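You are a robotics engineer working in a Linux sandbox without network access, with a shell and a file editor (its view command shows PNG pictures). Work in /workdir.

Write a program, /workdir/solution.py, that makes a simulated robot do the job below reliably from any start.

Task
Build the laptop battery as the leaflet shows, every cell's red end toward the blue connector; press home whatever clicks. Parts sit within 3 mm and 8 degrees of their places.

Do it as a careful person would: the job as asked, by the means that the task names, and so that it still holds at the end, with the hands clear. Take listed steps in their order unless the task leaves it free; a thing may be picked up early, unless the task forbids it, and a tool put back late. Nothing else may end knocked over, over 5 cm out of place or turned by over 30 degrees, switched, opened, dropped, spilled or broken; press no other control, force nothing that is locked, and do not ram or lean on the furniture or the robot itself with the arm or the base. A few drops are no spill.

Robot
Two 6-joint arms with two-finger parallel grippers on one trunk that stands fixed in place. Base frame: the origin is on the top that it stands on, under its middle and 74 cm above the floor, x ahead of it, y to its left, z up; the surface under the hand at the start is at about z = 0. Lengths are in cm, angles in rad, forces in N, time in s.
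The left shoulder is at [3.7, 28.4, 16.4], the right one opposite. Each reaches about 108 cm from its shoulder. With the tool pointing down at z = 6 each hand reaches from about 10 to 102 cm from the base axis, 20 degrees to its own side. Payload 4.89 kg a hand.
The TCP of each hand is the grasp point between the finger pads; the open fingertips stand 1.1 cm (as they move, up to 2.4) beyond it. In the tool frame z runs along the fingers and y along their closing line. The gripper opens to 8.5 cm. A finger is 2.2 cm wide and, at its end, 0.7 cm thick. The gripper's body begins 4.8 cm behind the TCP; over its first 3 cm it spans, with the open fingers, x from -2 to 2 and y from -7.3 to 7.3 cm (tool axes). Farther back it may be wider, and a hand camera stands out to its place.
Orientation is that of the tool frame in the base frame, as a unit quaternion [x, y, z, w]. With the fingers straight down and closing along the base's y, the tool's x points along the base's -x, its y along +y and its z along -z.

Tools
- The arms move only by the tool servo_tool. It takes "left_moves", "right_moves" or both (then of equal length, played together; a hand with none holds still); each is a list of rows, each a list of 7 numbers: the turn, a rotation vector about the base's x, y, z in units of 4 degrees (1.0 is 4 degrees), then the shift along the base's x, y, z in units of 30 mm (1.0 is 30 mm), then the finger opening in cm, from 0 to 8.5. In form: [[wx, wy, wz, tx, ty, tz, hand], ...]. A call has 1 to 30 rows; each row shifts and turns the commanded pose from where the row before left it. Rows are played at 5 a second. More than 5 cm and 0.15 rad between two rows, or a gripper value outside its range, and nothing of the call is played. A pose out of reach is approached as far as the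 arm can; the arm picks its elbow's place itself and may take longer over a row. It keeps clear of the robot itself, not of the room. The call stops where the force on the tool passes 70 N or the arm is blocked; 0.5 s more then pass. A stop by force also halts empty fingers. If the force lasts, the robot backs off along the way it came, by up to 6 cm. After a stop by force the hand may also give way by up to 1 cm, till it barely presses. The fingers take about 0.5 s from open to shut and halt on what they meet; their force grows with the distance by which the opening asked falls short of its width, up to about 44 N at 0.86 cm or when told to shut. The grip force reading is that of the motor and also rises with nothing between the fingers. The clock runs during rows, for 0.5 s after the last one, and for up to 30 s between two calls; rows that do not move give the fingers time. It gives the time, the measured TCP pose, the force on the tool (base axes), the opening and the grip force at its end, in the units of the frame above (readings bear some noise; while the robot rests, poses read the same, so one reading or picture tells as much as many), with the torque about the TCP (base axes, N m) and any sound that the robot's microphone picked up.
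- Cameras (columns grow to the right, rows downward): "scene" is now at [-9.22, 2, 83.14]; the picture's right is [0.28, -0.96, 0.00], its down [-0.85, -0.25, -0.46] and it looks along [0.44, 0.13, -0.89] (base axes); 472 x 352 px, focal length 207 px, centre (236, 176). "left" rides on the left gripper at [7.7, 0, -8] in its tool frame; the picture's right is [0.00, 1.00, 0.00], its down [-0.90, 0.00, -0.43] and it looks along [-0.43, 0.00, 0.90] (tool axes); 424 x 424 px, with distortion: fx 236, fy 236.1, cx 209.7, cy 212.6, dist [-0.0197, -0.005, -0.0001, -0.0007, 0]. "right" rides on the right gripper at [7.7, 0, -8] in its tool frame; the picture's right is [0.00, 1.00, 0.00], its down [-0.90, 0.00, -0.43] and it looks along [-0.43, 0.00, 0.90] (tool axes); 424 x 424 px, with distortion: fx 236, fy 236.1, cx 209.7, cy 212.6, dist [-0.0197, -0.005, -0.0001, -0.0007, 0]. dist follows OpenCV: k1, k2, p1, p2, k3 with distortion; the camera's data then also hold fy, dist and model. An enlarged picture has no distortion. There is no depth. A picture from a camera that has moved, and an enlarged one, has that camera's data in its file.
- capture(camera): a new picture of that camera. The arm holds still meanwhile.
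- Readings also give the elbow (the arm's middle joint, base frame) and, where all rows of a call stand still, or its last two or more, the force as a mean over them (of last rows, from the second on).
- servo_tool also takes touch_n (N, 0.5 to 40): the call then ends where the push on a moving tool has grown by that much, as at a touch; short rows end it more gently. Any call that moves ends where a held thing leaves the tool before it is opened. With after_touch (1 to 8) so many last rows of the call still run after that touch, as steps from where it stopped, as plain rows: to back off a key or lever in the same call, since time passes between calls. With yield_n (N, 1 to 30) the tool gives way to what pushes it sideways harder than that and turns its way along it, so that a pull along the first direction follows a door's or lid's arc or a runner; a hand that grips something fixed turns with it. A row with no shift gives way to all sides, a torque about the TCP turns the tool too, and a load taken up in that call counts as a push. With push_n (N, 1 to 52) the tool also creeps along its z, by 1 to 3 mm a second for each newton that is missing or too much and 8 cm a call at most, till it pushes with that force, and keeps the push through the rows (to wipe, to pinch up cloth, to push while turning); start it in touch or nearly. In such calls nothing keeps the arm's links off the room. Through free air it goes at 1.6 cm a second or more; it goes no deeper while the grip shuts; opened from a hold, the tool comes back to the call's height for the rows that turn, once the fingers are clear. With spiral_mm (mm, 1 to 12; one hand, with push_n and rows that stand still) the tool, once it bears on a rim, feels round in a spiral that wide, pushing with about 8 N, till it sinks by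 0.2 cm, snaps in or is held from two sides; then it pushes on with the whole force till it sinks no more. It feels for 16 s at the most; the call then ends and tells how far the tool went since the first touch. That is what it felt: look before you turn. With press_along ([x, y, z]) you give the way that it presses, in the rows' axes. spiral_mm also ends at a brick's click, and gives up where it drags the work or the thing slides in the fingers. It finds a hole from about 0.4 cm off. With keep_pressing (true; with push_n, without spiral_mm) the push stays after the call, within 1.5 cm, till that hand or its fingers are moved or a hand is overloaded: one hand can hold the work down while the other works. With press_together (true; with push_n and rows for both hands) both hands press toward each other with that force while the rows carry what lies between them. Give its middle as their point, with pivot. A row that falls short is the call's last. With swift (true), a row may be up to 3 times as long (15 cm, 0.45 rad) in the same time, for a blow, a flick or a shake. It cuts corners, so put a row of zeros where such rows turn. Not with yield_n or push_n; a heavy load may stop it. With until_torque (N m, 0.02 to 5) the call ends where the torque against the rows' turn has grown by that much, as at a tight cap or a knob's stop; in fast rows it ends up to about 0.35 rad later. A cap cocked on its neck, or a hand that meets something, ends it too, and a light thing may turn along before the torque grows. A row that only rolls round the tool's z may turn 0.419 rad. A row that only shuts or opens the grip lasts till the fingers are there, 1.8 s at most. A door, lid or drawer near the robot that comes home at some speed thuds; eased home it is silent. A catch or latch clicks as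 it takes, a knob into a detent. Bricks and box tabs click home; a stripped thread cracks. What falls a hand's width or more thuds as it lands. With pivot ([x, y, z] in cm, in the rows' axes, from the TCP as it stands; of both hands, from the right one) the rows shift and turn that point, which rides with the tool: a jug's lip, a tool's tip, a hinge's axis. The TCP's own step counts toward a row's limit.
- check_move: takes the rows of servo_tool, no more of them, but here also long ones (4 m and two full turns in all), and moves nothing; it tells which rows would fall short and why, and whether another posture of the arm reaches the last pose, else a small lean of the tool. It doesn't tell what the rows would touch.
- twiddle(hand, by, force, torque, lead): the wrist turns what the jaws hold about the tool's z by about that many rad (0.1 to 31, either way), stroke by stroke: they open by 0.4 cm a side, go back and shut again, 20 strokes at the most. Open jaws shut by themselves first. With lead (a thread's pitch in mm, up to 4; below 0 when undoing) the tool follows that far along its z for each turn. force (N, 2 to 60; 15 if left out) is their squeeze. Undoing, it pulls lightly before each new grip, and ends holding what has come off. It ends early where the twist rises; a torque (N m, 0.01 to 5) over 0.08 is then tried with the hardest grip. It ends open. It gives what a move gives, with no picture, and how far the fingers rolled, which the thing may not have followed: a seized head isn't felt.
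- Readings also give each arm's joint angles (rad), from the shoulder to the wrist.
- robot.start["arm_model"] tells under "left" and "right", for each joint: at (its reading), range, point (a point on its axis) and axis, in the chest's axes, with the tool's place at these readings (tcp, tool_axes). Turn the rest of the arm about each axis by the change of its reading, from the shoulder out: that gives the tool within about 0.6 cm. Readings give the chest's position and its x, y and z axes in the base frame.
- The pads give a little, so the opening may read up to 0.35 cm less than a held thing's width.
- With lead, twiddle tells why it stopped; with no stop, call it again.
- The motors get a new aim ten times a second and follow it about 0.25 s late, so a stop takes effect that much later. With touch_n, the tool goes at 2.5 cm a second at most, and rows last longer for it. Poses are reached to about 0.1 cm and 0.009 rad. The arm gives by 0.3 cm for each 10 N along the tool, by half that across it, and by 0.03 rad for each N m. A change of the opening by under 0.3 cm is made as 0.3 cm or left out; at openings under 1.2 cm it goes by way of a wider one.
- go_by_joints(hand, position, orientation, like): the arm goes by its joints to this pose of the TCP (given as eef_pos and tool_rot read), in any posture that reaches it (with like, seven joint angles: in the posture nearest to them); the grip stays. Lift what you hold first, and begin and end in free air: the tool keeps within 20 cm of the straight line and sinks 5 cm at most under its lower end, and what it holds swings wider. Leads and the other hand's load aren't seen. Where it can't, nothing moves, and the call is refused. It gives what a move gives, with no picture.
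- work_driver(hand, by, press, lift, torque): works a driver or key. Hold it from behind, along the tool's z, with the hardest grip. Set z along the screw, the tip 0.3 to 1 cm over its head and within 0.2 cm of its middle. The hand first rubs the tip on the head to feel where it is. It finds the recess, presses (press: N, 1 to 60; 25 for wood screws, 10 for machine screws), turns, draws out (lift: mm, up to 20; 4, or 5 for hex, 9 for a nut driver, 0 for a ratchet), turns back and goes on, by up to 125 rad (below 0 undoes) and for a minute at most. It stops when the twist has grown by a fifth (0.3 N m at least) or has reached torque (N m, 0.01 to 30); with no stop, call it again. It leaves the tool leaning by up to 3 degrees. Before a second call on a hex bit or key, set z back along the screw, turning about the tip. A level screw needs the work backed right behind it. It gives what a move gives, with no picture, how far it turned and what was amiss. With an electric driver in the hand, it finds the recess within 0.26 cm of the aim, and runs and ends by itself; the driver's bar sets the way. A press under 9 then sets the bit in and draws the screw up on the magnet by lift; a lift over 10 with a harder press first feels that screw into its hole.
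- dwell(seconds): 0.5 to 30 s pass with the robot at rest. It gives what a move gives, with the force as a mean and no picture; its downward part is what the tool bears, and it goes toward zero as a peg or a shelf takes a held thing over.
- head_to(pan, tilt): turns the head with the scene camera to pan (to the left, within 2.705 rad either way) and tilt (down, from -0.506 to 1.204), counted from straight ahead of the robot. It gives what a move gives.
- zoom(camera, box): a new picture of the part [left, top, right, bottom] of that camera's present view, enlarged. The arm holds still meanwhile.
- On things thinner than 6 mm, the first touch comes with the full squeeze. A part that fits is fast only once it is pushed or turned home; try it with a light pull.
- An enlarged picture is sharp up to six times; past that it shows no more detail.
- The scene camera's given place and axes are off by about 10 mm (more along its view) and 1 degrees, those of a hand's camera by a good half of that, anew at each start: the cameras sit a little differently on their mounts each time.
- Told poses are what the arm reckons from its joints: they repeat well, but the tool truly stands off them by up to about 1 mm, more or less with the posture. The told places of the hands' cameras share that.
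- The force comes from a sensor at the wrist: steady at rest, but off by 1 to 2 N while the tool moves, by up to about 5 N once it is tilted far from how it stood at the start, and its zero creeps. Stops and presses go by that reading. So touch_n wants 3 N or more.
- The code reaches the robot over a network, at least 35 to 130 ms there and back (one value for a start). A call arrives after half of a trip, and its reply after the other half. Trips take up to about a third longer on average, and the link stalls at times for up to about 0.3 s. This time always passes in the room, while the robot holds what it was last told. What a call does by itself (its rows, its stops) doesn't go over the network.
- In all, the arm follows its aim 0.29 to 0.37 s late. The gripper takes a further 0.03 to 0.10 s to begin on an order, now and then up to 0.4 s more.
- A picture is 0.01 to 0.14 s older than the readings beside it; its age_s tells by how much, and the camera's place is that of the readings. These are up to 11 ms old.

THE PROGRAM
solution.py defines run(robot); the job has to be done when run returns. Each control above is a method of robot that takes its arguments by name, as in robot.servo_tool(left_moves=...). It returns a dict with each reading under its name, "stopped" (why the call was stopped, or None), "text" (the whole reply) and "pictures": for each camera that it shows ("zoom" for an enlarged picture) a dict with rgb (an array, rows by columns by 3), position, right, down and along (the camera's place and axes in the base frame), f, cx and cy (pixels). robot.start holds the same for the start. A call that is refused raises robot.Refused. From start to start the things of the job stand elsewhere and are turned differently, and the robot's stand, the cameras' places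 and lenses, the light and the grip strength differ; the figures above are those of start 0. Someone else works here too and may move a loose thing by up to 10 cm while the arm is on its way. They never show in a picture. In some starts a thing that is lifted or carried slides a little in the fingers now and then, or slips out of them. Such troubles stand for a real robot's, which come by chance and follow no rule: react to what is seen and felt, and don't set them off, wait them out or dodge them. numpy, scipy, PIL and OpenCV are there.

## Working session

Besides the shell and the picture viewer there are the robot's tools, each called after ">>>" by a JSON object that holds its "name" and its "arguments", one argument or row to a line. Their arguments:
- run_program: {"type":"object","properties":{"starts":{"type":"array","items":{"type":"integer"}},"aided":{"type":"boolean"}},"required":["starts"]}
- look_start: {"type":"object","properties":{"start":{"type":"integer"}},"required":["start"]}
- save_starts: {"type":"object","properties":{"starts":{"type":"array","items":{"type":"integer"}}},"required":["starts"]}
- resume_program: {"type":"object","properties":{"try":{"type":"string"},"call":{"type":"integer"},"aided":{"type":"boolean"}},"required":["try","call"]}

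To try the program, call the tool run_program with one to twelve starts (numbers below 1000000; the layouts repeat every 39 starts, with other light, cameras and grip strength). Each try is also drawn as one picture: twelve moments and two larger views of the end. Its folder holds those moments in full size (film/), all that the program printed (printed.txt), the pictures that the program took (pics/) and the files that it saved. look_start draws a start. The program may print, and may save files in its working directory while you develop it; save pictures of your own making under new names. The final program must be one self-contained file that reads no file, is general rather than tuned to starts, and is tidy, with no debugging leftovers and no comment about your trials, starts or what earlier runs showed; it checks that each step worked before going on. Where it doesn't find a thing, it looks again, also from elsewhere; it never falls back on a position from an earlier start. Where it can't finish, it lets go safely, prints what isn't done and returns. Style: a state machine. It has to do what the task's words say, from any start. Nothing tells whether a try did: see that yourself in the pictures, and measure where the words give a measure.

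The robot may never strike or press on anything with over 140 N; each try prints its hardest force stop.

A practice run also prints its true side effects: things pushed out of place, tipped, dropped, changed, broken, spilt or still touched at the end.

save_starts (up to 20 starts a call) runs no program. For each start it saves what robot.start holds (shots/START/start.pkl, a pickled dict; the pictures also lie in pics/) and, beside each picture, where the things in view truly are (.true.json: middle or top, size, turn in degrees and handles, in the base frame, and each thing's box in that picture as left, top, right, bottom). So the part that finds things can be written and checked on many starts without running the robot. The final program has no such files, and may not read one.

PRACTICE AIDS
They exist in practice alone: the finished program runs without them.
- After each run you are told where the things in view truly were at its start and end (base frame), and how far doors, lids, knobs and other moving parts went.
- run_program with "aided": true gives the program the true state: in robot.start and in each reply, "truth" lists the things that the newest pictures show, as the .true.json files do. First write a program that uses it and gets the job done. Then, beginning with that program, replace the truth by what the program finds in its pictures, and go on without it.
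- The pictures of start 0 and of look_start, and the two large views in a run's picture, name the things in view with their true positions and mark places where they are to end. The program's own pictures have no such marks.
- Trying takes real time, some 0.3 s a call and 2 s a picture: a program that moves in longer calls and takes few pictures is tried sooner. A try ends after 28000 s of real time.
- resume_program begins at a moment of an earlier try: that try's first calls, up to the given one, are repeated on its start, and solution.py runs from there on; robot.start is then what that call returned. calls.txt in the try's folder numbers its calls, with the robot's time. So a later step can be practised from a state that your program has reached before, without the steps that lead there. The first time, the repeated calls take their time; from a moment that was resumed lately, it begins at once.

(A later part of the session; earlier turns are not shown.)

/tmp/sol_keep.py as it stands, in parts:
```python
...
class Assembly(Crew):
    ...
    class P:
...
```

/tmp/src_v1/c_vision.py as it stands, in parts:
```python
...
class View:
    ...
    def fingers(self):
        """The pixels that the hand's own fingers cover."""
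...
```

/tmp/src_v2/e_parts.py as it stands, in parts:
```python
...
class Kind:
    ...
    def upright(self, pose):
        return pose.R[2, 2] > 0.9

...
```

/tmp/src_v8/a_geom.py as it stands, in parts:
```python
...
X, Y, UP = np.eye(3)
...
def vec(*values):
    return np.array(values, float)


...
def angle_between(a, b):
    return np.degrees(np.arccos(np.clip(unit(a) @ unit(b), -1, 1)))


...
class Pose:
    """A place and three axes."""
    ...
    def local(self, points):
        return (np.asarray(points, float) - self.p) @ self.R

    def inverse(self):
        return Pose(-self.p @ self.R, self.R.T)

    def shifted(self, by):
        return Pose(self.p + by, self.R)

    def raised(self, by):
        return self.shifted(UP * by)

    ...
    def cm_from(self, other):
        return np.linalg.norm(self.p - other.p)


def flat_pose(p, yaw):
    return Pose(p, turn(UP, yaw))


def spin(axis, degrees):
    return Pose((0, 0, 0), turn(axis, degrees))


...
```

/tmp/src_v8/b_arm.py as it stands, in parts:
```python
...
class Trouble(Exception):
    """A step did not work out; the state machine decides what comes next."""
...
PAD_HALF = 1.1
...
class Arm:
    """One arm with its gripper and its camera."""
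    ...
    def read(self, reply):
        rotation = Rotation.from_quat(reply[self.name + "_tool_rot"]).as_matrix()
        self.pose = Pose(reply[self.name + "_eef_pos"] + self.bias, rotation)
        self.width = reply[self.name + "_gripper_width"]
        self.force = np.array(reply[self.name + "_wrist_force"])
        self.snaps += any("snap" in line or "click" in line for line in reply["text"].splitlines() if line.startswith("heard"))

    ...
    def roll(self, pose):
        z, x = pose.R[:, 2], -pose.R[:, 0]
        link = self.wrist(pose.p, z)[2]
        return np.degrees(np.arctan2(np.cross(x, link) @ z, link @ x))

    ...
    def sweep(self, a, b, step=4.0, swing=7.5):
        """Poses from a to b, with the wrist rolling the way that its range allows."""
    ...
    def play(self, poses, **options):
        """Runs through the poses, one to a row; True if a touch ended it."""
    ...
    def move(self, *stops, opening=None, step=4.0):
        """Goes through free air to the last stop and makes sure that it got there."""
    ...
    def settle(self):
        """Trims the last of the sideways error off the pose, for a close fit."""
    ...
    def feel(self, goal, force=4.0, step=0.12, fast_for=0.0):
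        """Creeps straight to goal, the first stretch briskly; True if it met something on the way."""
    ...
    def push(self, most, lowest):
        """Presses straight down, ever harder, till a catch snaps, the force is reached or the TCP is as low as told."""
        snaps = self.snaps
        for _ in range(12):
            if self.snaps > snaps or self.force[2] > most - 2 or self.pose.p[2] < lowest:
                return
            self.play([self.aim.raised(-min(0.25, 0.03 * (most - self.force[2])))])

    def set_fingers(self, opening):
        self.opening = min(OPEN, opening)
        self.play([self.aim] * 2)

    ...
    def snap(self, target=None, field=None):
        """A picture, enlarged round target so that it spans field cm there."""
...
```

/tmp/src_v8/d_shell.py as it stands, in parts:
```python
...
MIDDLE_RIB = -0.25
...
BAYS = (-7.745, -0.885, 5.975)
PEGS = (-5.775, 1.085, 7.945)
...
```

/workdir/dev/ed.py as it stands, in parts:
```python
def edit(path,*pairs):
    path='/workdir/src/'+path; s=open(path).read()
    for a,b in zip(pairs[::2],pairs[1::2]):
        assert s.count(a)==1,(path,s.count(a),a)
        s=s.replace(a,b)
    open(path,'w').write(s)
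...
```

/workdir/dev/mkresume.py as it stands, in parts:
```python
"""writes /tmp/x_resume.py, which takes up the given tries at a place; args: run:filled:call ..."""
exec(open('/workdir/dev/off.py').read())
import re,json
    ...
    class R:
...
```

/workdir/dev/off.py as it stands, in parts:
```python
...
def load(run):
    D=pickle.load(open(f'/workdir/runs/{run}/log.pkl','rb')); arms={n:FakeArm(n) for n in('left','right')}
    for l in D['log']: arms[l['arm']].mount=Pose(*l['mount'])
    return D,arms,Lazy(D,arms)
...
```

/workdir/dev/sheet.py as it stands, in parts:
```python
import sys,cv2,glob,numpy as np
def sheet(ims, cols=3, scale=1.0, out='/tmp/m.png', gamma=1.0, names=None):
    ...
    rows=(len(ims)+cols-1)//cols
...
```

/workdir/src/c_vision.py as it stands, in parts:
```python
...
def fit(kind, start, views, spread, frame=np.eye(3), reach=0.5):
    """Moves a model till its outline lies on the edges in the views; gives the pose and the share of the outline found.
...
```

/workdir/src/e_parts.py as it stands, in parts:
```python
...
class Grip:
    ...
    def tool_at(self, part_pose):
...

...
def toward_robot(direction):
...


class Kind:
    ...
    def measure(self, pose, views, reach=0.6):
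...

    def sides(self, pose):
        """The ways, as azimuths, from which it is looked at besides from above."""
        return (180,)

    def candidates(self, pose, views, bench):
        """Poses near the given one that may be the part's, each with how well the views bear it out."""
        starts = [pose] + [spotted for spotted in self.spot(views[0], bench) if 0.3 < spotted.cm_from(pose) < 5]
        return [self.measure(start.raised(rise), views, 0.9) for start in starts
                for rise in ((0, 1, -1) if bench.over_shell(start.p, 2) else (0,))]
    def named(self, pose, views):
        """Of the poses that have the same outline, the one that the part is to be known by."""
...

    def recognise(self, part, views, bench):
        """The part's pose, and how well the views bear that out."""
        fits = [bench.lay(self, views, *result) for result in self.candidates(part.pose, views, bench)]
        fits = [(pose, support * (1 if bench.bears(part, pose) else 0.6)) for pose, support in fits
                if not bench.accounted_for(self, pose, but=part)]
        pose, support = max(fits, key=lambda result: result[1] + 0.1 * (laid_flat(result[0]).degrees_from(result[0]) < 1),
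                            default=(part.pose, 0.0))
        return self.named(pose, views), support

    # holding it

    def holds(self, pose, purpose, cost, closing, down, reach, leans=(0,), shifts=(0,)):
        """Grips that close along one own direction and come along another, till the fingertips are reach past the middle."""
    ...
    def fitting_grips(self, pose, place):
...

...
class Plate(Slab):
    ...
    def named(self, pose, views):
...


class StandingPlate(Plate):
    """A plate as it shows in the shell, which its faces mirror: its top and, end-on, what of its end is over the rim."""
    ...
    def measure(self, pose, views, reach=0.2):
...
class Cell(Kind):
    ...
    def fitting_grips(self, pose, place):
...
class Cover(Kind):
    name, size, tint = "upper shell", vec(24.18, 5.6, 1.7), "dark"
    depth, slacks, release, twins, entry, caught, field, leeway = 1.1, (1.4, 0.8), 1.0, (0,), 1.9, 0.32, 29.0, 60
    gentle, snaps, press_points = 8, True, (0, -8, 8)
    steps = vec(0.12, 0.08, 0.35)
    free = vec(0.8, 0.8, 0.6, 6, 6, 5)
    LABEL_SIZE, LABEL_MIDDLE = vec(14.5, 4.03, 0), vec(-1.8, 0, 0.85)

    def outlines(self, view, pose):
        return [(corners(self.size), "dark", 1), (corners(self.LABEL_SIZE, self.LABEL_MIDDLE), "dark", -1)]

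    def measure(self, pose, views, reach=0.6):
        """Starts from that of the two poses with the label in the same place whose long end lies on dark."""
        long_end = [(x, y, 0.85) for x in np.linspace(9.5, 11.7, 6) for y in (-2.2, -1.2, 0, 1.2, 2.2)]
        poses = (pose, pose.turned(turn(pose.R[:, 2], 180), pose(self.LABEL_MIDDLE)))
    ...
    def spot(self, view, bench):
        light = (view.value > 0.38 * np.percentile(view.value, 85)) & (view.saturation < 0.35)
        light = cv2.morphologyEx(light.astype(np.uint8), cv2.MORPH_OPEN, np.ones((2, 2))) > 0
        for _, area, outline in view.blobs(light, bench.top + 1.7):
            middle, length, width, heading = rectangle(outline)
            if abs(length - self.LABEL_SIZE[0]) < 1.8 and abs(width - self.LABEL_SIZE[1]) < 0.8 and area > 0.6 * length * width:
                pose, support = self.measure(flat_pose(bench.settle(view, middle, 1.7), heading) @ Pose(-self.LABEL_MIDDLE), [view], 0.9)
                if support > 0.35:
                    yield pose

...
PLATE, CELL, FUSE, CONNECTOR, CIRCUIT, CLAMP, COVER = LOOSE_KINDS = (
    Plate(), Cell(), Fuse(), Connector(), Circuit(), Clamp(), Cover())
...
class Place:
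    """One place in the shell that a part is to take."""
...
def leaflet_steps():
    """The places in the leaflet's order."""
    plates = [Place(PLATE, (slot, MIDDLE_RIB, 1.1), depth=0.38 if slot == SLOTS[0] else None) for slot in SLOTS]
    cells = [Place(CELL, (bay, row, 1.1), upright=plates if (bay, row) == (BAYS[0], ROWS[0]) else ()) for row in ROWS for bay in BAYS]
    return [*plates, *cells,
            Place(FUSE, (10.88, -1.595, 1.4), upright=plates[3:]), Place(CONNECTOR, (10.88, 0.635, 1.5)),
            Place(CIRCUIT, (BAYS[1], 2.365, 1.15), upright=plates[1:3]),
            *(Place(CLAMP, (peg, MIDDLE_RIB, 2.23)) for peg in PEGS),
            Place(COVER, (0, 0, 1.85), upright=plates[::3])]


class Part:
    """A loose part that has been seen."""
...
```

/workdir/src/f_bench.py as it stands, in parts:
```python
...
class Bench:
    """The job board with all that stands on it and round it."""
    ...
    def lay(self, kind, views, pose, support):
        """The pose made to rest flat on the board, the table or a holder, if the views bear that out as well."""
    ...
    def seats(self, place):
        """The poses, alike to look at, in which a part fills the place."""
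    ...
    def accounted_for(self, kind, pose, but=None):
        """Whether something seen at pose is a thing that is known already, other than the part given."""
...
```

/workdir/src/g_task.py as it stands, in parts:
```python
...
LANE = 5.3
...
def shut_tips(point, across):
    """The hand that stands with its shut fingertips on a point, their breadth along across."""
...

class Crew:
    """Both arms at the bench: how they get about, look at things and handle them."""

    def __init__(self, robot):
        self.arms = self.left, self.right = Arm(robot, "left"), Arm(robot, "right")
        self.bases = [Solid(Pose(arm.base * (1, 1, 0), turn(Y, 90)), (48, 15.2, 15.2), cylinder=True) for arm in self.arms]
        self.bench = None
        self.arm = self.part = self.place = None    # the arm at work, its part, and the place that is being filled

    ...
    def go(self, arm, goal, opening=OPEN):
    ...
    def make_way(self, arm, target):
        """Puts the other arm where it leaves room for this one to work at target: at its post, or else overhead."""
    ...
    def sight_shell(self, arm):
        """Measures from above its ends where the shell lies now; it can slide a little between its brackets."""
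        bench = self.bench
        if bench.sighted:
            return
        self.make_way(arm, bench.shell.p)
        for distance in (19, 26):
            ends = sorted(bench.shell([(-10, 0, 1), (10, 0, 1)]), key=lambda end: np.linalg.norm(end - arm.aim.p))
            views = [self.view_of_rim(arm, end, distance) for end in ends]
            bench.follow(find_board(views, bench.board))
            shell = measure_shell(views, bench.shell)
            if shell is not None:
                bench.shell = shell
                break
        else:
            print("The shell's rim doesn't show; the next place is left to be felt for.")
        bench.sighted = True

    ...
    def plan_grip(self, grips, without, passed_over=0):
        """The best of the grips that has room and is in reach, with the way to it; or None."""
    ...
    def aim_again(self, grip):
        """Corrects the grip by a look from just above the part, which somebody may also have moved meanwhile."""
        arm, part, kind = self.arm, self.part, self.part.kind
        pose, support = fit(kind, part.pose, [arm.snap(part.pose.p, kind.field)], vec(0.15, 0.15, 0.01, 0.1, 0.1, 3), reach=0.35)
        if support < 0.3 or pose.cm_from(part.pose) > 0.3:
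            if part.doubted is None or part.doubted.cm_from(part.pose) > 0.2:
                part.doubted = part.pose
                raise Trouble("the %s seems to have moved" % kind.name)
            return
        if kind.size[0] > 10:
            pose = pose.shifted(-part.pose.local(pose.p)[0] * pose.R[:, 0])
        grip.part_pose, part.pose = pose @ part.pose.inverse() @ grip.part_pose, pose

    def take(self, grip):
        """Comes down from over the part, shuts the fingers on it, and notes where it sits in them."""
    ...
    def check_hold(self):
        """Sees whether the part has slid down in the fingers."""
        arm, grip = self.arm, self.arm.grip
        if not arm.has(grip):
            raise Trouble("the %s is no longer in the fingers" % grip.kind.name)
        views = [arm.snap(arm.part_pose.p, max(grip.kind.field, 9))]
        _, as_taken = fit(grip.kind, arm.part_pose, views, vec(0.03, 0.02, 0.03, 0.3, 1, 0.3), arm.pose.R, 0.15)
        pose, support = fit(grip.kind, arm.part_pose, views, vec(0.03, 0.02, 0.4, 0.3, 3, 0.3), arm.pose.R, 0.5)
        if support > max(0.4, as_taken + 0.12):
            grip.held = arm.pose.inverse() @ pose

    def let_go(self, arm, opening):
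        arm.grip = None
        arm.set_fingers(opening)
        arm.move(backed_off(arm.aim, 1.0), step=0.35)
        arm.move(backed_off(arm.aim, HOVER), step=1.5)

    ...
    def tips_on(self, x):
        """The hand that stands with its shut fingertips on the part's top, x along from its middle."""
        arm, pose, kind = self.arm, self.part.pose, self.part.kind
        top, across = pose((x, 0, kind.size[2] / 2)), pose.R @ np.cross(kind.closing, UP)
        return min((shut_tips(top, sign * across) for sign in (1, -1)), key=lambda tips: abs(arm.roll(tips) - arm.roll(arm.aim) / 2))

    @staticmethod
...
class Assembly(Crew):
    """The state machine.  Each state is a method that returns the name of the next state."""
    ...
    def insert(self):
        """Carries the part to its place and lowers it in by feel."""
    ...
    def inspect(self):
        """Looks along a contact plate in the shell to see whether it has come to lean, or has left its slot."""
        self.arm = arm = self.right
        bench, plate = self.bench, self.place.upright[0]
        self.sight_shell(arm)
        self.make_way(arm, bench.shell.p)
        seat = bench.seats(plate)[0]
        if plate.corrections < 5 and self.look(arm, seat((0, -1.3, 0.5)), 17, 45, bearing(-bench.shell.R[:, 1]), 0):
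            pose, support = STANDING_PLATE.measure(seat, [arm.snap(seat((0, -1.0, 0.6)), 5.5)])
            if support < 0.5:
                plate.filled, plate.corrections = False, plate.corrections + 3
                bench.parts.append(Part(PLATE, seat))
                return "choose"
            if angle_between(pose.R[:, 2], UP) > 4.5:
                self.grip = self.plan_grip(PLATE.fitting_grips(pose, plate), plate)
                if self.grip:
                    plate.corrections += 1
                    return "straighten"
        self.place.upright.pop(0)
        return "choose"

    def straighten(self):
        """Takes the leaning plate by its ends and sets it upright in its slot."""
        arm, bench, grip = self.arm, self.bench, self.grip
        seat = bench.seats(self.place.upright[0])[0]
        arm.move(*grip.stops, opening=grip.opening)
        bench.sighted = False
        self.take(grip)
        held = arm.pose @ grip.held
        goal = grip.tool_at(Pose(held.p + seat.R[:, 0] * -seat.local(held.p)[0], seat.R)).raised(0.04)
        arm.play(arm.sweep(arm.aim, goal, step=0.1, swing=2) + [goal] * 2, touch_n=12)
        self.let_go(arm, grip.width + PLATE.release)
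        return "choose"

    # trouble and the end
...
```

```bash
cd /workdir && rm -rf /tmp/src_v9 && cp -r src /tmp/src_v9 && cat dev/ed.py && cat dev/mkresume.py && cat > /tmp/e.py <<'E'
import sys; sys.path.insert(0,'dev')
from ed import edit
edit('e_parts.py',
'vec(14.5, 4.03, 0), vec(-1.8, 0, 0.85)','vec(14.46, 4.03, 0), vec(-1.99, 0, 0.85)',
'view.value > 0.38 * np.percentile(view.value, 85)) & (view.saturation < 0.35)','view.value > 0.56 * np.percentile(view.value, 85)) & (view.saturation < 0.35)',
'''    def sides(self, pose):
        """The ways, as azimuths, from which it is looked at besides from above."""
''','''    def astray(self, pose, view):
        """Its pose, if a view shows it elsewhere along its own length, which its long sides don't tell; else None."""
        half = int(self.size[0] / 2)
        fits = [fit(self, pose.shifted(shift * pose.R[:, 0]), [view], vec(0.5, 0.05, 0.05, 0.3, 1, 0.3), pose.R, 0.6)
                for shift in range(-half, half + 1)]
        best, support = max(fits, key=lambda result: result[1])
        return best if support > fits[half][1] + 0.18 and best.cm_from(pose) > 0.5 else None

    def sides(self, pose):
        """The ways, as azimuths, from which it is looked at besides from above."""
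''',
'''    def sides(self, pose):
        return (toward_robot(pose.R[:, 1]),)
''','''    def sides(self, pose):
        return (toward_robot(pose.R[:, 1]),)

    def candidates(self, pose, views, bench):
        for pose, support in super().candidates(pose, views, bench):
            elsewhere = self.astray(pose, views[0])
            yield self.measure(elsewhere, views) if elsewhere else (pose, support)
''',
'Place(COVER, (0, 0, 1.85), upright=plates[::3])]','Place(COVER, (0, 0, 1.85), upright=plates)]',
'''Place(FUSE, (10.88, -1.595, 1.4), upright=plates[3:]), Place(CONNECTOR, (10.88, 0.635, 1.5)),
            Place(CIRCUIT, (BAYS[1], 2.365, 1.15), upright=plates[1:3]),''','''Place(FUSE, (10.88, -1.595, 1.4), upright=plates[3:]), Place(CONNECTOR, (10.88, 0.635, 1.5)),
            Place(CIRCUIT, (BAYS[1], 2.365, 1.15)),
            *(Place(CLAMP, (peg, MIDDLE_RIB, 2.23), upright=plates[1:] if peg == PEGS[0] else ()) for peg in PEGS),''',
'''
            *(Place(CLAMP, (peg, MIDDLE_RIB, 2.23)) for peg in PEGS),''','')
edit('b_arm.py',
'''        """Presses straight down, ever harder, till a catch snaps, the force is reached or the TCP is as low as told."""
        snaps = self.snaps
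        for _ in range(12):
            if self.snaps > snaps or self.force[2] > most - 2 or self.pose.p[2] < lowest:
                return
            self.play([self.aim.raised(-min(0.25, 0.03 * (most - self.force[2])))])
''','''        """Presses down ever harder till a catch snaps, the force is reached or the TCP is as low as told, and eases off again.

        It gives way to the sides, so as not to drag the work along.
        """
        snaps, aims = self.snaps, [self.aim]
        for _ in range(12):
            if self.snaps > snaps or self.force[2] > most - 2 or self.pose.p[2] < lowest:
                break
            self.play([self.aim.shifted(0.02 * self.force * (1, 1, 0)).raised(-min(0.25, 0.03 * (most - self.force[2])))])
            aims.append(self.aim)
        self.play(aims[::-1])
''')
edit('g_task.py',
'''        pose, support = fit(kind, part.pose, [arm.snap(part.pose.p, kind.field)], vec(0.15, 0.15, 0.01, 0.1, 0.1, 3), reach=0.35)
        if support < 0.3 or pose.cm_from(part.pose) > 0.3:
''','''        view = arm.snap(part.pose.p, kind.field)
        pose, support = fit(kind, part.pose, [view], vec(0.15, 0.15, 0.01, 0.1, 0.1, 3), reach=0.35)
        if support < 0.3 or pose.cm_from(part.pose) > 0.3 or kind.astray(part.pose, view):
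''',
'''        """Sees whether the part has slid down in the fingers."""''','''        """Sees whether the part has slid down in the fingers, or is held elsewhere than by its middle."""''',
'''            grip.held = arm.pose.inverse() @ pose

''','''            grip.held = arm.pose.inverse() @ pose
        pose = grip.kind.astray(arm.part_pose, views[0])
        if pose:
            grip.held = arm.pose.inverse() @ pose
            raise Trouble("the %s is held off its middle" % grip.kind.name)

''',
'''            if angle_between(pose.R[:, 2], UP) > 4.5:
                self.grip = self.plan_grip(PLATE.fitting_grips(pose, plate), plate)
                if self.grip:
                    plate.corrections += 1
                    return "straighten"
''','''            if angle_between(pose.R[:, 2], UP) > 4.5:
                plate.corrections += 1
                return "straighten"
''',
'''        """Takes the leaning plate by its ends and sets it upright in its slot."""
        arm, bench, grip = self.arm, self.bench, self.grip
        seat = bench.seats(self.place.upright[0])[0]
        arm.move(*grip.stops, opening=grip.opening)
        bench.sighted = False
        self.take(grip)
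        held = arm.pose @ grip.held
        goal = grip.tool_at(Pose(held.p + seat.R[:, 0] * -seat.local(held.p)[0], seat.R)).raised(0.04)
        arm.play(arm.sweep(arm.aim, goal, step=0.1, swing=2) + [goal] * 2, touch_n=12)
        self.let_go(arm, grip.width + PLATE.release)
        return "choose"
''','''        """Pinches the leaning plate's near top corner, which stands clear of all else; the pads set it upright."""
        arm, bench = self.arm, self.bench
        seat = bench.seats(self.place.upright[0])[0]
        tips = self.handy(shut_tips(seat((0, -1.9 - PAD_HALF, 0.58)), seat.R[:, 1]))
        self.go(arm, tips.raised(2.5), 1.5)
        bench.sighted = False
        arm.settle()
        arm.feel(tips, 4, fast_for=1.6)
        if arm.pose.p[2] < tips.p[2] + 0.15:
            arm.set_fingers(0)
        self.let_go(arm, 1.5)
        return "choose"
''',
'''        arm, pose, kind = self.arm, self.part.pose, self.part.kind
        top, across = pose((x, 0, kind.size[2] / 2)), pose.R @ np.cross(kind.closing, UP)
        return min((shut_tips(top, sign * across) for sign in (1, -1)), key=lambda tips: abs(arm.roll(tips) - arm.roll(arm.aim) / 2))
''','''        pose, kind = self.part.pose, self.part.kind
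        return self.handy(shut_tips(pose((x, 0, kind.size[2] / 2)), pose.R @ np.cross(kind.closing, UP)))

    def handy(self, tool):
        """Of a pose of the hand and the same with the fingers swapped, the one that the wrist rolls to more readily."""
        return min((tool, tool @ spin(UP, 180)), key=lambda pose: abs(self.arm.roll(pose) - self.arm.roll(self.arm.aim) / 2))
''',
'''        bench = self.bench
        for arm in self.arms:
            self.make_way(arm, bench.shell.p)
            for u, v in ((9, -LANE), (-9, -LANE), (0, -LANE), (0, LANE)):
                tips = shut_tips(bench.board((u, v, 0)), bench.board.R[:, 0])
                tips = min((tips, tips @ spin(UP, 180)), key=lambda pose: abs(arm.roll(pose)))
''','''        bench = self.bench
        for arm in self.arms:
            self.make_way(arm, bench.shell.p)
            for u, v in ((9, -LANE), (-9, -LANE), (0, -LANE), (0, LANE)):
                tips = handy(arm, shut_tips(bench.board((u, v, 0)), bench.board.R[:, 0]))
''')
E
sed -i 's/self\.handy(shut_tips(seat/handy(arm, shut_tips(seat/; s/return self\.handy(shut_tips(pose/return handy(self.arm, shut_tips(pose/' /tmp/e.py && python3 /tmp/e.py && python3 - <<'E'
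import sys; sys.path.insert(0,'/workdir/dev')
from ed import edit
edit('g_task.py','''
    def handy(self, tool):
        """Of a pose of the hand and the same with the fingers swapped, the one that the wrist rolls to more readily."""
        return min((tool, tool @ spin(UP, 180)), key=lambda pose: abs(self.arm.roll(pose) - self.arm.roll(self.arm.aim) / 2))
''','','''class Crew:''','''def handy(arm, tool):
    """Of a pose of the hand and the same with the fingers swapped, the one that the wrist rolls to more readily."""
    return min((tool, tool @ spin(UP, 180)), key=lambda pose: abs(arm.roll(pose) - arm.roll(arm.aim) / 2))


class Crew:''')
E
diff -r /tmp/src_v9 src | grep -c '^[<>]'; grep -n "upright=" src/e_parts.py; cat src/a_geom.py | sed -n 1,137p
```

```text
def edit(path,*pairs):
    path='/workdir/src/'+path; s=open(path).read()
    for a,b in zip(pairs[::2],pairs[1::2]):
        assert s.count(a)==1,(path,s.count(a),a)
        s=s.replace(a,b)
    open(path,'w').write(s)
def between(path,a,b,new):
    path='/workdir/src/'+path; s=open(path).read()
    assert s.count(a)==1,(path,s.count(a),a)
    i=s.index(a); j=s.index(b,i); open(path,'w').write(s[:i]+new+s[j:])
"""writes /tmp/x_resume.py, which takes up the given tries at a place; args: run:filled:call ..."""
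exec(open('/workdir/dev/off.py').read())
import re,json
out={}
for arg in sys.argv[1:]:
    run,filled,call=arg.split(':'); filled,call=int(filled),int(call)
    D=pickle.load(open(f'/workdir/runs/{run}/log.pkl','rb')); L=open(f'/workdir/runs/{run}/trace.txt').read()
    upto=L[:L.index('call=%d '%call)]
    nums=lambda s:[float(x) for x in s.split()]
    arms={}
    for n in('left','right'):
        l=[l for l in D['log'] if l['arm']==n][-1]
        trim=re.findall(r'trim %s \[(.*?)\]'%n,L)
        arms[n]=dict(mount=[l['mount'][0].tolist(),l['mount'][1].tolist()],white=l['white'].tolist(),offset=l['offset'].tolist(),felt=nums(trim[0]) if trim else [0,0,0])
    shells=re.findall(r'shell v\d+ \[(.*?)\] y(\S+)',upto)
    board=re.findall(r'mount left .*?\] rms \S+ \[(.*?)\] y(\S+)',L)[0]
    parts=[(t['name'],t['centre'],t['yaw']) for l in D['log'] if l['tag']=='take_stock' for t in l['truth'] if 'upper battery' in t['name']][:1]
    out[int(run.split('start')[1])]=dict(arms=arms,filled=filled,shell=(nums(shells[-1][0]),float(shells[-1][1])),board=(nums(board[0]),float(board[1])),leaflet=nums(re.findall(r'leaflet \[(.*?)\]',L)[0]),parts=parts)
model=pickle.load(open(sorted(glob.glob('/workdir/shots/*/start.pkl'))[0],'rb'))['arm_model']
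open('/tmp/x_resume.py','w').write('''
RESUME=%r
def resumed(self):
    S=RESUME[START]
    b=self.bench=Bench(flat_pose(*S['board']),self.bases); b.shell=flat_pose(*S['shell'])
    b.leaflet,b.leaflet_width=leaflet_pose(vec(*S['leaflet']),-90),46
    for p in b.places[:S['filled']]: p.filled=True
    for p in b.places[:S['filled']+1]: p.upright=[]
    b.parts=[Part(COVER,flat_pose(c,y)) for n,c,y in S['parts']]
    for arm in self.arms:
        A=S['arms'][arm.name]; arm.mount=Pose(*A['mount']); arm.white=np.array(A['white'],np.float32); arm.offset=np.array(A['offset']); arm.felt=np.array(A['felt']); arm.calibrated=True
        arm.snap(); arm.opening=min(8.5,arm.width); arm.station='post' if arm.pose.p[2]>40 and arm.pose.p[2]<45 else 'overhead' if arm.pose.p[2]>55 else None
    return 'choose'
Assembly.survey=resumed
_run=run
def run(robot):
    class R:
        def __getattr__(s,k): return getattr(robot,k)
    r=R(); st=dict(robot.dwell(seconds=0.5)); st['arm_model']={n:{'point':[[6.0,42.0*s,0.0]]} for n,s in(('left',1),('right',-1))}
    st['pictures']={n:robot.capture(camera=n)['pictures'][n] for n in('left','right')}; r.start=st
    _run(r)
'''%out)
print(out.keys(), model['left']['point'][0])
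83
623:    def __init__(self, kind, middle, depth=None, upright=()):
638:    cells = [Place(CELL, (bay, row, 1.1), upright=plates if (bay, row) == (BAYS[0], ROWS[0]) else ()) for row in ROWS for bay in BAYS]
640:            Place(FUSE, (10.88, -1.595, 1.4), upright=plates[3:]), Place(CONNECTOR, (10.88, 0.635, 1.5)),
642:            *(Place(CLAMP, (peg, MIDDLE_RIB, 2.23), upright=plates[1:] if peg == PEGS[0] else ()) for peg in PEGS),
643:            Place(COVER, (0, 0, 1.85), upright=plates)]
"""Builds the laptop battery of the leaflet.  Lengths are in cm, forces in N, angles in degrees unless said."""
from functools import lru_cache
from itertools import chain, combinations, islice, product

import cv2
import numpy as np
from scipy.ndimage import gaussian_filter1d, map_coordinates
from scipy.optimize import least_squares
from scipy.spatial import ConvexHull
from scipy.spatial.transform import Rotation

# ---------------------------------------------------------------- geometry

X, Y, UP = np.eye(3)
DOWN = np.diag([-1.0, 1.0, -1.0])


def vec(*values):
    return np.array(values, float)


def unit(v):
    return v / np.linalg.norm(v)


def turn(axis, degrees):
    return Rotation.from_rotvec(unit(np.asarray(axis, float)) * np.radians(degrees)).as_matrix()


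def rotvec(matrix):
    return Rotation.from_matrix(matrix).as_rotvec()


def angle_between(a, b):
    return np.degrees(np.arccos(np.clip(unit(a) @ unit(b), -1, 1)))


def bearing(v):
    return np.degrees(np.arctan2(v[1], v[0]))


def square_to(v, normal):
    """The unit vector nearest to v that is square to a unit normal."""
    return unit(v - (v @ normal) * normal)


def wrap(degrees, period=360):
    return (degrees + period / 2) % period - period / 2


def axes(x, z):
    """Right-handed axes with z as given and x as near to the given one as can be."""
    z = unit(np.asarray(z, float))
    y = unit(np.cross(z, x))
    return np.column_stack([np.cross(y, z), y, z])


class Pose:
    """A place and three axes."""

    def __init__(self, p, R=np.eye(3)):
        self.p, self.R = np.array(p, float), np.array(R, float)

    def __call__(self, points):
        return np.asarray(points, float) @ self.R.T + self.p

    def __matmul__(self, other):
        return Pose(self(other.p), self.R @ other.R)

    def local(self, points):
        return (np.asarray(points, float) - self.p) @ self.R

    def inverse(self):
        return Pose(-self.p @ self.R, self.R.T)

    def shifted(self, by):
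        return Pose(self.p + by, self.R)

    def raised(self, by):
        return self.shifted(UP * by)

    def turned(self, rotation, about):
        return Pose(about + rotation @ (self.p - about), rotation @ self.R)

    def degrees_from(self, other):
        return np.degrees(np.linalg.norm(rotvec(self.R @ other.R.T)))

    def cm_from(self, other):
        return np.linalg.norm(self.p - other.p)


def flat_pose(p, yaw):
    return Pose(p, turn(UP, yaw))


def spin(axis, degrees):
    return Pose((0, 0, 0), turn(axis, degrees))


class Solid:
    """A box, or a cylinder along its own x, that the arms keep clear of."""

    def __init__(self, pose, size, cylinder=False):
        self.pose, self.half, self.cylinder = pose, np.asarray(size, float) / 2, cylinder

    def distance(self, points):
        q = np.abs(self.pose.local(np.atleast_2d(points)))
        if self.cylinder:
            q = np.column_stack([q[:, 0], np.hypot(q[:, 1], q[:, 2])]) - self.half[:2]
        else:
            q = q - self.half
        return np.linalg.norm(np.maximum(q, 0), axis=1) + np.minimum(q.max(axis=1), 0)

    def corners(self, margin=0.0):
        return self.pose(corners(2 * (self.half + margin)))


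def corners(size, middle=(0, 0, 0)):
    return np.array(list(product((-0.5, 0.5), repeat=3))) * size + middle


def bevelled(size, bevel):
    return np.vstack([corners(size - 2 * bevel * (1 - axis)) for axis in np.eye(3)])


def ring(middle, radius, a, b, count=24):
    t = np.linspace(0, 2 * np.pi, count, endpoint=False)[:, None]
    return np.asarray(middle) + radius * (np.cos(t) * a + np.sin(t) * b)


def skin(ranges, step):
    """Points all over the faces of the box that spans these ranges."""
    ticks = [np.linspace(lo, hi, int(np.ceil(abs(hi - lo) / step)) + 1) for lo, hi in ranges]
    grid = np.stack(np.meshgrid(*ticks, indexing="ij"), axis=-1)
    outside = np.ones(grid.shape[:3], bool)
    outside[1:-1, 1:-1, 1:-1] = False
    return grid[outside]
```

```bash
cd /workdir && python3 - <<'E'
import sys; sys.path.insert(0,'/workdir/dev')
from ed import edit
edit('e_parts.py','''Place(CIRCUIT, (BAYS[1], 2.365, 1.15)),
            *(Place(CLAMP, (peg, MIDDLE_RIB, 2.23), upright=plates[1:] if peg == PEGS[0] else ()) for peg in PEGS),''','''Place(CIRCUIT, (BAYS[1], 2.365, 1.15), upright=plates[1:3]),
            *(Place(CLAMP, (peg, MIDDLE_RIB, 2.23)) for peg in PEGS),''')
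E
cat > /tmp/a.py <<'E'
import sys; sys.path.insert(0,'dev')
from off import *
import os,collections
runs=sorted(r for r in os.listdir('runs') if r[:3] in('036','045','030','029') and os.path.exists(f'runs/{r}/log.pkl'))
K={k.name:k for k in (COVER,CIRCUIT,CELL)}
n=collections.Counter(); det=collections.defaultdict(list)
rng=np.random.default_rng(0)
for r in runs:
    D,arms,V=load(r); seen=set()
    for f in D['fits']:
        if f['kind'] in K and len(f['views'])==1 and f['views'][0] not in seen and (f['state'],f.get('reach')) in (('insert',0.15),('pick',0.35)):
            seen.add(f['views'][0]); kind=K[f['kind']]
            v=V[f['views'][0]]; P=Pose(*f['start'])
            a=kind.astray(P,v); n[f['state'],kind.name]+=1
            if a: print(r,f['state'],kind.name,'v',f['views'],'taken %.2f'%f['support'],'astray',P.local(a.p),flush=True)
            elif kind is not CELL or rng.random()<0.2:
                s=rng.uniform(1.2,kind.size[0]/2)*rng.choice([-1,1]); a=kind.astray(P.shifted(s*P.R[:,0]),v)
                det[f['state'],kind.name].append(-1 if a is None else a.cm_from(P))
print(n)
for k,v in det.items(): v=np.array(v); print(k,len(v),'missed',(v<0).sum(),'wrong',(v>0.6).sum())
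E
time python3 /tmp/a.py
```

```text
045_start167 insert upper shell v [173] taken 0.50 astray [ 6.45  0.08 -0.02]
045_start167 pick upper shell v [179] taken 0.46 astray [ 5.88  0.03 -0.05]
045_start167 insert upper shell v [180] taken 0.53 astray [ 5.85  0.04 -0.04]
045_start167 pick upper shell v [186] taken 0.45 astray [ 5.61  0.03 -0.05]
045_start167 insert upper shell v [187] taken 0.51 astray [ 5.62 -0.03 -0.06]
045_start167 pick upper shell v [193] taken 0.49 astray [ 5.3   0.02 -0.05]
045_start167 insert upper shell v [194] taken 0.55 astray [ 5.31  0.02 -0.1 ]
045_start167 pick upper shell v [200] taken 0.50 astray [ 4.45  0.04 -0.05]
045_start167 insert upper shell v [201] taken 0.59 astray [ 4.43  0.02 -0.07]
045_start167 pick upper shell v [207] taken 0.53 astray [ 4.44  0.02 -0.04]
045_start167 insert upper shell v [208] taken 0.57 astray [ 4.45  0.04 -0.07]
Counter({('pick', 'cell'): 327, ('insert', 'cell'): 287, ('pick', 'protection board'): 58, ('pick', 'upper shell'): 55, ('insert', 'upper shell'): 53, ('insert', 'protection board'): 47})
('pick', 'cell') 66 missed 3 wrong 0
('insert', 'cell') 59 missed 4 wrong 0
('pick', 'protection board') 58 missed 30 wrong 0
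('insert', 'protection board') 47 missed 21 wrong 0
('pick', 'upper shell') 50 missed 1 wrong 0
('insert', 'upper shell') 47 missed 3 wrong 1
real	3m22.306s
user	3m18.293s
sys	0m3.166s
```

```bash
cd /workdir && python3 - <<'E'
import sys; sys.path.insert(0,'/workdir/dev')
from ed import edit
edit('e_parts.py','''
    def candidates(self, pose, views, bench):
        for pose, support in super().candidates(pose, views, bench):
            elsewhere = self.astray(pose, views[0])
            yield self.measure(elsewhere, views) if elsewhere else (pose, support)
''','',
'''                            default=(part.pose, 0.0))
        return self.named(pose, views), support
''','''                            default=(part.pose, 0.0))
        elsewhere = self.astray(pose, views[0])
        if elsewhere and not bench.accounted_for(self, elsewhere, but=part):
            pose, support = bench.lay(self, views, *self.measure(elsewhere, views))
        return self.named(pose, views), support
''')
E
cat > /tmp/a.py <<'E'
import sys; sys.path.insert(0,'dev')
from off import *
import os,collections,re
runs=sorted(r for r in os.listdir('runs') if r[:3] in('036','045') and os.path.exists(f'runs/{r}/log.pkl'))
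rng=np.random.default_rng(0)
for r in runs:
    D,arms,V=load(r); L=open(f'runs/{r}/trace.txt').read()
    b0=re.findall(r'mount left .*?\] rms \S+ \[(.*?)\] y(\S+)',L)[0]
    b=Bench(flat_pose(np.array(b0[0].split(),float),float(b0[1])),[])
    for kind,name in((CIRCUIT,'ion board'),(COVER,'per shell')):
        m=re.findall(r'recognise %s v\[(.*?)\] #(\d+) sup (\S+) \[(.*?)\] y(\S+) t(\S+)'%name,L)
        m=[x for x in m if float(x[2])>0.6 and float(x[5])<3]
        if not m: continue
        vs,_,sup,p,y,t=m[-1]; views=[V[int(i)] for i in vs.split(',')]; P=flat_pose(np.array(p.split(),float),float(y))
        row=[]
        for s in (0,rng.uniform(3,kind.size[0]/2),-rng.uniform(3,kind.size[0]/2)):
            part=Part(kind,P.shifted(s*P.R[:,0])); b.parts=[part]
            q,su=kind.recognise(part,views,b); row.append('%5.1f -> %5.2f sup %.2f'%(s,P.local(q.p)[0],su))
        print(r,name,sup,' | '.join(row),flush=True)
E
time python3 /tmp/a.py | sort -k2,2 -s
```

```text
036_start118 ion board 0.77   0.0 -> -0.00 sup 0.77 |   4.9 -> -0.00 sup 0.77 |  -3.8 -> -0.00 sup 0.77
036_start121 ion board 0.75   0.0 ->  0.00 sup 0.75 |   5.4 ->  0.00 sup 0.75 |  -5.7 -> -5.80 sup 0.54
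036_start123 ion board 0.74   0.0 -> -0.00 sup 0.74 |   4.6 -> -0.00 sup 0.74 |  -5.8 -> -0.00 sup 0.74
036_start126 ion board 0.83   0.0 -> -0.00 sup 0.83 |   5.6 -> -0.00 sup 0.83 |  -3.1 -> -0.00 sup 0.83
036_start127 ion board 0.76   0.0 ->  0.00 sup 0.76 |   5.6 ->  0.00 sup 0.76 |  -4.6 ->  0.00 sup 0.76
036_start132 ion board 0.78   0.0 -> -0.00 sup 0.78 |   3.1 -> -0.00 sup 0.78 |  -3.4 -> -0.00 sup 0.78
036_start59 ion board 0.76   0.0 ->  0.00 sup 0.76 |   4.8 ->  0.00 sup 0.76 |  -4.2 ->  0.00 sup 0.76
036_start60 ion board 0.82   0.0 ->  0.00 sup 0.82 |   5.1 ->  0.00 sup 0.82 |  -5.0 ->  0.00 sup 0.82
036_start62 ion board 0.83   0.0 ->  0.00 sup 0.83 |   3.4 ->  0.00 sup 0.83 |  -5.2 ->  0.00 sup 0.83
036_start63 ion board 0.73   0.0 ->  0.00 sup 0.73 |   4.5 ->  0.00 sup 0.73 |  -5.7 -> -5.64 sup 0.62
036_start66 ion board 0.73   0.0 ->  0.00 sup 0.73 |   4.7 ->  0.00 sup 0.73 |  -4.0 ->  0.00 sup 0.73
045_start156 ion board 0.80   0.0 ->  0.00 sup 0.80 |   4.2 ->  3.97 sup 0.62 |  -5.7 ->  0.00 sup 0.80
045_start157 ion board 0.82   0.0 ->  0.00 sup 0.83 |   3.3 ->  0.00 sup 0.83 |  -5.5 ->  0.00 sup 0.83
045_start158 ion board 0.76   0.0 ->  0.00 sup 0.76 |   5.6 ->  0.00 sup 0.76 |  -3.2 ->  0.00 sup 0.76
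045_start159 ion board 0.66   0.0 ->  0.00 sup 0.67 |   4.4 ->  0.00 sup 0.67 |  -5.4 -> -5.37 sup 0.44
045_start160 ion board 0.82   0.0 -> -0.00 sup 0.82 |   4.2 -> -0.00 sup 0.82 |  -3.6 -> -0.00 sup 0.82
045_start161 ion board 0.73   0.0 -> -0.00 sup 0.73 |   3.9 -> -0.00 sup 0.73 |  -5.0 -> -0.00 sup 0.73
045_start162 ion board 0.68   0.0 -> -0.00 sup 0.68 |   4.1 -> -0.00 sup 0.68 |  -3.3 -> -0.00 sup 0.68
045_start163 ion board 0.79   0.0 -> -0.00 sup 0.79 |   4.3 -> -0.00 sup 0.79 |  -5.9 -> -0.00 sup 0.79
045_start164 ion board 0.74   0.0 -> -0.00 sup 0.73 |   4.9 ->  5.50 sup 0.52 |  -6.0 -> -0.00 sup 0.73
045_start165 ion board 0.79   0.0 -> -0.00 sup 0.79 |   5.3 -> -0.00 sup 0.79 |  -4.5 -> -0.00 sup 0.79
045_start166 ion board 0.79   0.0 -> -0.00 sup 0.79 |   4.2 -> -0.00 sup 0.79 |  -5.2 -> -0.00 sup 0.79
045_start167 ion board 0.79   0.0 ->  0.00 sup 0.79 |   3.3 ->  0.00 sup 0.79 |  -5.2 -> -5.47 sup 0.61
036_start118 per shell 0.80   0.0 ->  0.01 sup 0.86 |   3.4 ->  0.01 sup 0.86 |  -3.2 ->  0.01 sup 0.86
036_start121 per shell 0.67   0.0 ->  0.15 sup 0.74 |   8.5 ->  0.15 sup 0.74 |  -9.6 ->  0.15 sup 0.74
036_start123 per shell 0.72   0.0 ->  0.04 sup 0.79 |  10.4 ->  0.04 sup 0.79 |  -3.0 ->  0.04 sup 0.79
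036_start126 per shell 0.80   0.0 ->  0.05 sup 0.87 |   9.6 ->  0.05 sup 0.87 |  -4.6 ->  0.05 sup 0.87
036_start127 per shell 0.74   0.0 ->  0.04 sup 0.81 |   5.7 ->  0.04 sup 0.81 |  -6.8 ->  0.04 sup 0.81
036_start132 per shell 0.76   0.0 ->  0.06 sup 0.82 |   9.1 ->  0.06 sup 0.82 |  -8.9 ->  0.06 sup 0.82
036_start59 per shell 0.66   0.0 ->  0.19 sup 0.73 |  12.1 ->  0.19 sup 0.73 | -11.9 ->  0.19 sup 0.73
036_start60 per shell 0.77   0.0 ->  0.03 sup 0.84 |   9.3 ->  0.03 sup 0.84 |  -6.5 ->  0.03 sup 0.84
036_start62 per shell 0.82   0.0 ->  0.03 sup 0.90 |   7.8 ->  0.03 sup 0.90 |  -5.8 ->  0.03 sup 0.90
036_start63 per shell 0.75   0.0 ->  0.02 sup 0.82 |  11.5 ->  0.02 sup 0.82 |  -6.3 ->  0.02 sup 0.82
036_start66 per shell 0.81   0.0 ->  0.02 sup 0.88 |   8.4 ->  0.02 sup 0.88 |  -6.1 ->  0.02 sup 0.88
045_start156 per shell 0.77   0.0 ->  0.04 sup 0.83 |   5.1 ->  0.04 sup 0.66 |  -8.7 ->  0.04 sup 0.83
045_start157 per shell 0.72   0.0 ->  0.16 sup 0.80 |  10.2 ->  0.16 sup 0.80 |  -5.2 ->  0.16 sup 0.80
045_start158 per shell 0.64   0.0 ->  0.05 sup 0.70 |   6.1 ->  0.05 sup 0.70 |  -4.4 ->  0.05 sup 0.70
045_start159 per shell 0.78   0.0 ->  0.14 sup 0.87 |   5.1 ->  0.14 sup 0.87 |  -3.5 ->  0.14 sup 0.87
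045_start160 per shell 0.80   0.0 ->  0.02 sup 0.86 |   3.8 ->  0.02 sup 0.86 |  -8.3 ->  0.02 sup 0.86
045_start161 per shell 0.69   0.0 ->  0.03 sup 0.76 |   4.8 ->  0.03 sup 0.76 | -11.6 ->  0.03 sup 0.76
045_start162 per shell 0.76   0.0 ->  0.04 sup 0.84 |   8.7 ->  0.04 sup 0.84 | -11.4 ->  0.04 sup 0.84
045_start163 per shell 0.77   0.0 ->  0.04 sup 0.83 |   7.5 ->  0.04 sup 0.83 |  -6.9 ->  0.04 sup 0.83
045_start164 per shell 0.73   0.0 ->  0.04 sup 0.81 |  11.6 ->  0.04 sup 0.81 |  -7.2 ->  0.04 sup 0.81
045_start165 per shell 0.74   0.0 ->  0.03 sup 0.81 |   7.8 ->  0.03 sup 0.81 | -10.1 ->  0.03 sup 0.81
045_start166 per shell 0.72   0.0 ->  0.02 sup 0.79 |   9.5 ->  0.02 sup 0.79 | -11.5 ->  0.02 sup 0.79
045_start167 per shell 0.78   0.0 ->  0.01 sup 0.86 |  11.4 ->  0.01 sup 0.86 | -11.8 ->  0.01 sup 0.86
real	0m59.858s
user	0m58.793s
sys	0m1.140s
```

```bash
cd /workdir && cat > /tmp/b.py <<'E'
import sys; sys.path.insert(0,'dev')
from off import *
import os,collections
runs=sorted(r for r in os.listdir('runs') if r[:3] in('036','045','030','029') and os.path.exists(f'runs/{r}/log.pkl'))
K={k.name:k for k in (CIRCUIT,)}
rng=np.random.default_rng(0)
def gain(self,pose,view):
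    half = int(self.size[0] / 2)
    fits = [fit(self, pose.shifted(shift * pose.R[:, 0]), [view], vec(0.5, 0.05, 0.05, 0.3, 1, 0.3), pose.R, 0.6) for shift in range(-half, half + 1)]
    far=[f for f in fits if f[0].cm_from(pose)>0.5]
    return max(f[1] for f in far)-fits[half][1]
G=collections.defaultdict(list)
for r in runs:
    D,arms,V=load(r); seen=set()
    for f in D['fits']:
        if f['kind'] in K and f['views'][0] not in seen and ((f['state'],f.get('reach')) in (('insert',0.15),('pick',0.35)) or f['state']=='examine' and len(f['views'])==2 and f['support']>0.6):
            seen.add(f['views'][0]); kind=K[f['kind']]
            v=V[f['views'][0]]; P=Pose(*(f['pose'] if f['state']=='examine' else f['start']))
            G[f['state'],'true'].append(gain(kind,P,v))
            s=rng.uniform(2,6)*rng.choice([-1,1])
            G[f['state'],'shifted'].append(gain(kind,P.shifted(s*P.R[:,0]),v))
for k,v in G.items(): print(k,len(v),np.percentile(v,[0,10,25,50,75,90,97,100]))
E
time python3 /tmp/b.py
```

```text
Traceback (most recent call last):
  File "/tmp/b.py", line 16, in <module>
    if f['kind'] in K and f['views'][0] not in seen and ((f['state'],f.get('reach')) in (('insert',0.15),('pick',0.35)) or f['state']=='examine' and len(f['views'])==2 and f['support']>0.6):
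                          ~~~~~~~~~~^^^
IndexError: list index out of range

real	0m7.066s
user	0m6.755s
sys	0m0.476s
```

```bash
cd /workdir && sed -i "s/if f\['kind'\] in K and f\['views'\]\[0\]/if f['kind'] in K and f['views'] and f['views'][0]/" /tmp/b.py && time python3 /tmp/b.py
```

```text
('examine', 'true') 60 [-0.24 -0.16 -0.14 -0.12 -0.1  -0.05 -0.    0.03]
('examine', 'shifted') 60 [-0.02  0.11  0.18  0.24  0.31  0.34  0.37  0.4 ]
('pick', 'true') 58 [-0.18 -0.14 -0.14 -0.13 -0.12 -0.1   0.03  0.1 ]
('pick', 'shifted') 58 [0.08 0.13 0.14 0.18 0.28 0.32 0.36 0.41]
('insert', 'true') 47 [-0.18 -0.14 -0.13 -0.09 -0.06 -0.    0.05  0.06]
('insert', 'shifted') 47 [0.01 0.07 0.12 0.17 0.3  0.39 0.51 0.65]
real	0m44.005s
user	0m42.033s
sys	0m1.674s
```

```bash
cd /workdir && sed -i 's/fits\[half\]\[1\] + 0.18 and/fits[half][1] + 0.12 and/' src/e_parts.py && python3 dev/mkresume.py 045_start166:16:906 045_start167:16:936 && sed -i "s/b.places\[:S\['filled'\]+1\]/b.places[:S['filled']]/" /tmp/x_resume.py && cat > /tmp/x_pinch.py <<'E'
_sm=StandingPlate.measure
_seen=set()
def sm(self,pose,views,*a):
    p,s=_sm(self,pose,views,*a); asm=ASM[0]
    key=(id(asm.place),id(asm.place.upright[0])) if TAG[0]=='inspect' else None
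    if key and key not in _seen:
        _seen.add(key); return p@spin(Y,20),s
    return p,s
StandingPlate.measure=sm
_st=Assembly.straighten
def st(self):
    _sf=Arm.set_fingers
    def sf(a,o): _sf(a,o); print('   fingers',o,'w',a.width,'F',a.force)
    Arm.set_fingers=sf
    try: return _st(self)
    finally: Arm.set_fingers=_sf
Assembly.straighten=st
E
cat >> dev/trace.py <<'E'
_play=Arm.play
def play(self,poses,**k):
    r=_play(self,poses,**k)
    if TAG[0]=='press' and self.force[2]>6: print('      pushing F',self.force,'pose',self.pose.p,'aim',self.aim.p)
    return r
Arm.play=play
E
./build.sh /tmp/x_resume.py /tmp/x_pinch.py
```

```text
dict_keys([166, 167]) [6.0, 42.0, 0.0]
unused globals []
attrs never used []
lines 2549 longest 145
```

>>> {"name": "resume_program", "arguments": {
  "try": "045_start166",
  "call": 906,
  "aided": true
}}

```text
start 166: the program ran to its end; ended at 1397 s after 220 calls; force stops 0; side effects: none; picture: runs/046_start166/film.png
truly, at the start (base frame, cm): green battery cell middle [42.6, 42.6, 1.9], turned -122.0 degrees; cell clamp middle [31.5, -17.9, 2.0], turned -86.0 degrees; connector block middle [36.0, -8.3, 1.6], turned 85.0 degrees; thermal fuse middle [45.3, -17.5, 0.4], turned -139.0 degrees; upper battery shell middle [39.5, 10.5, 1.8], turned -90.0 degrees; battery leaflet middle [57.7, 1.2, 13.3], turned -90.0 degrees
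truly, at the end (base frame, cm): contact plate middle [29.7, 21.8, 2.1], turned -90.0 degrees; contact plate middle [29.7, 15.0, 2.1], turned -90.0 degrees; contact plate middle [29.7, 8.2, 2.1], turned -90.0 degrees; contact plate middle [29.7, 1.3, 2.1], turned -90.0 degrees; green battery cell middle [28.5, 4.8, 2.1], turned -90.0 degrees; green battery cell middle [30.8, 4.8, 2.1], turned -90.0 degrees; green battery cell middle [28.6, 11.7, 2.1], turned -90.0 degrees; green battery cell middle [30.8, 18.5, 2.1], turned -90.0 degrees; green battery cell middle [28.6, 18.4, 2.1], turned -90.0 degrees; green battery cell middle [30.7, 11.6, 2.1], turned -90.0 degrees; protection board middle [32.3, 11.5, 2.2], turned -90.0 degrees; cell clamp middle [29.7, 16.4, 3.2], turned -90.0 degrees; cell clamp middle [29.7, 9.5, 3.2], turned -90.0 degrees; cell clamp middle [29.7, 2.7, 3.2], turned -90.0 degrees; connector block middle [30.5, -0.2, 2.5], turned 90.0 degrees; upper battery shell middle [29.9, 10.6, 2.8], turned -90.0 degrees
real 1543 s | 0 seen, off: [] | 2 notes: straighten: the part slipped out of the fingers | The battery is built.
```

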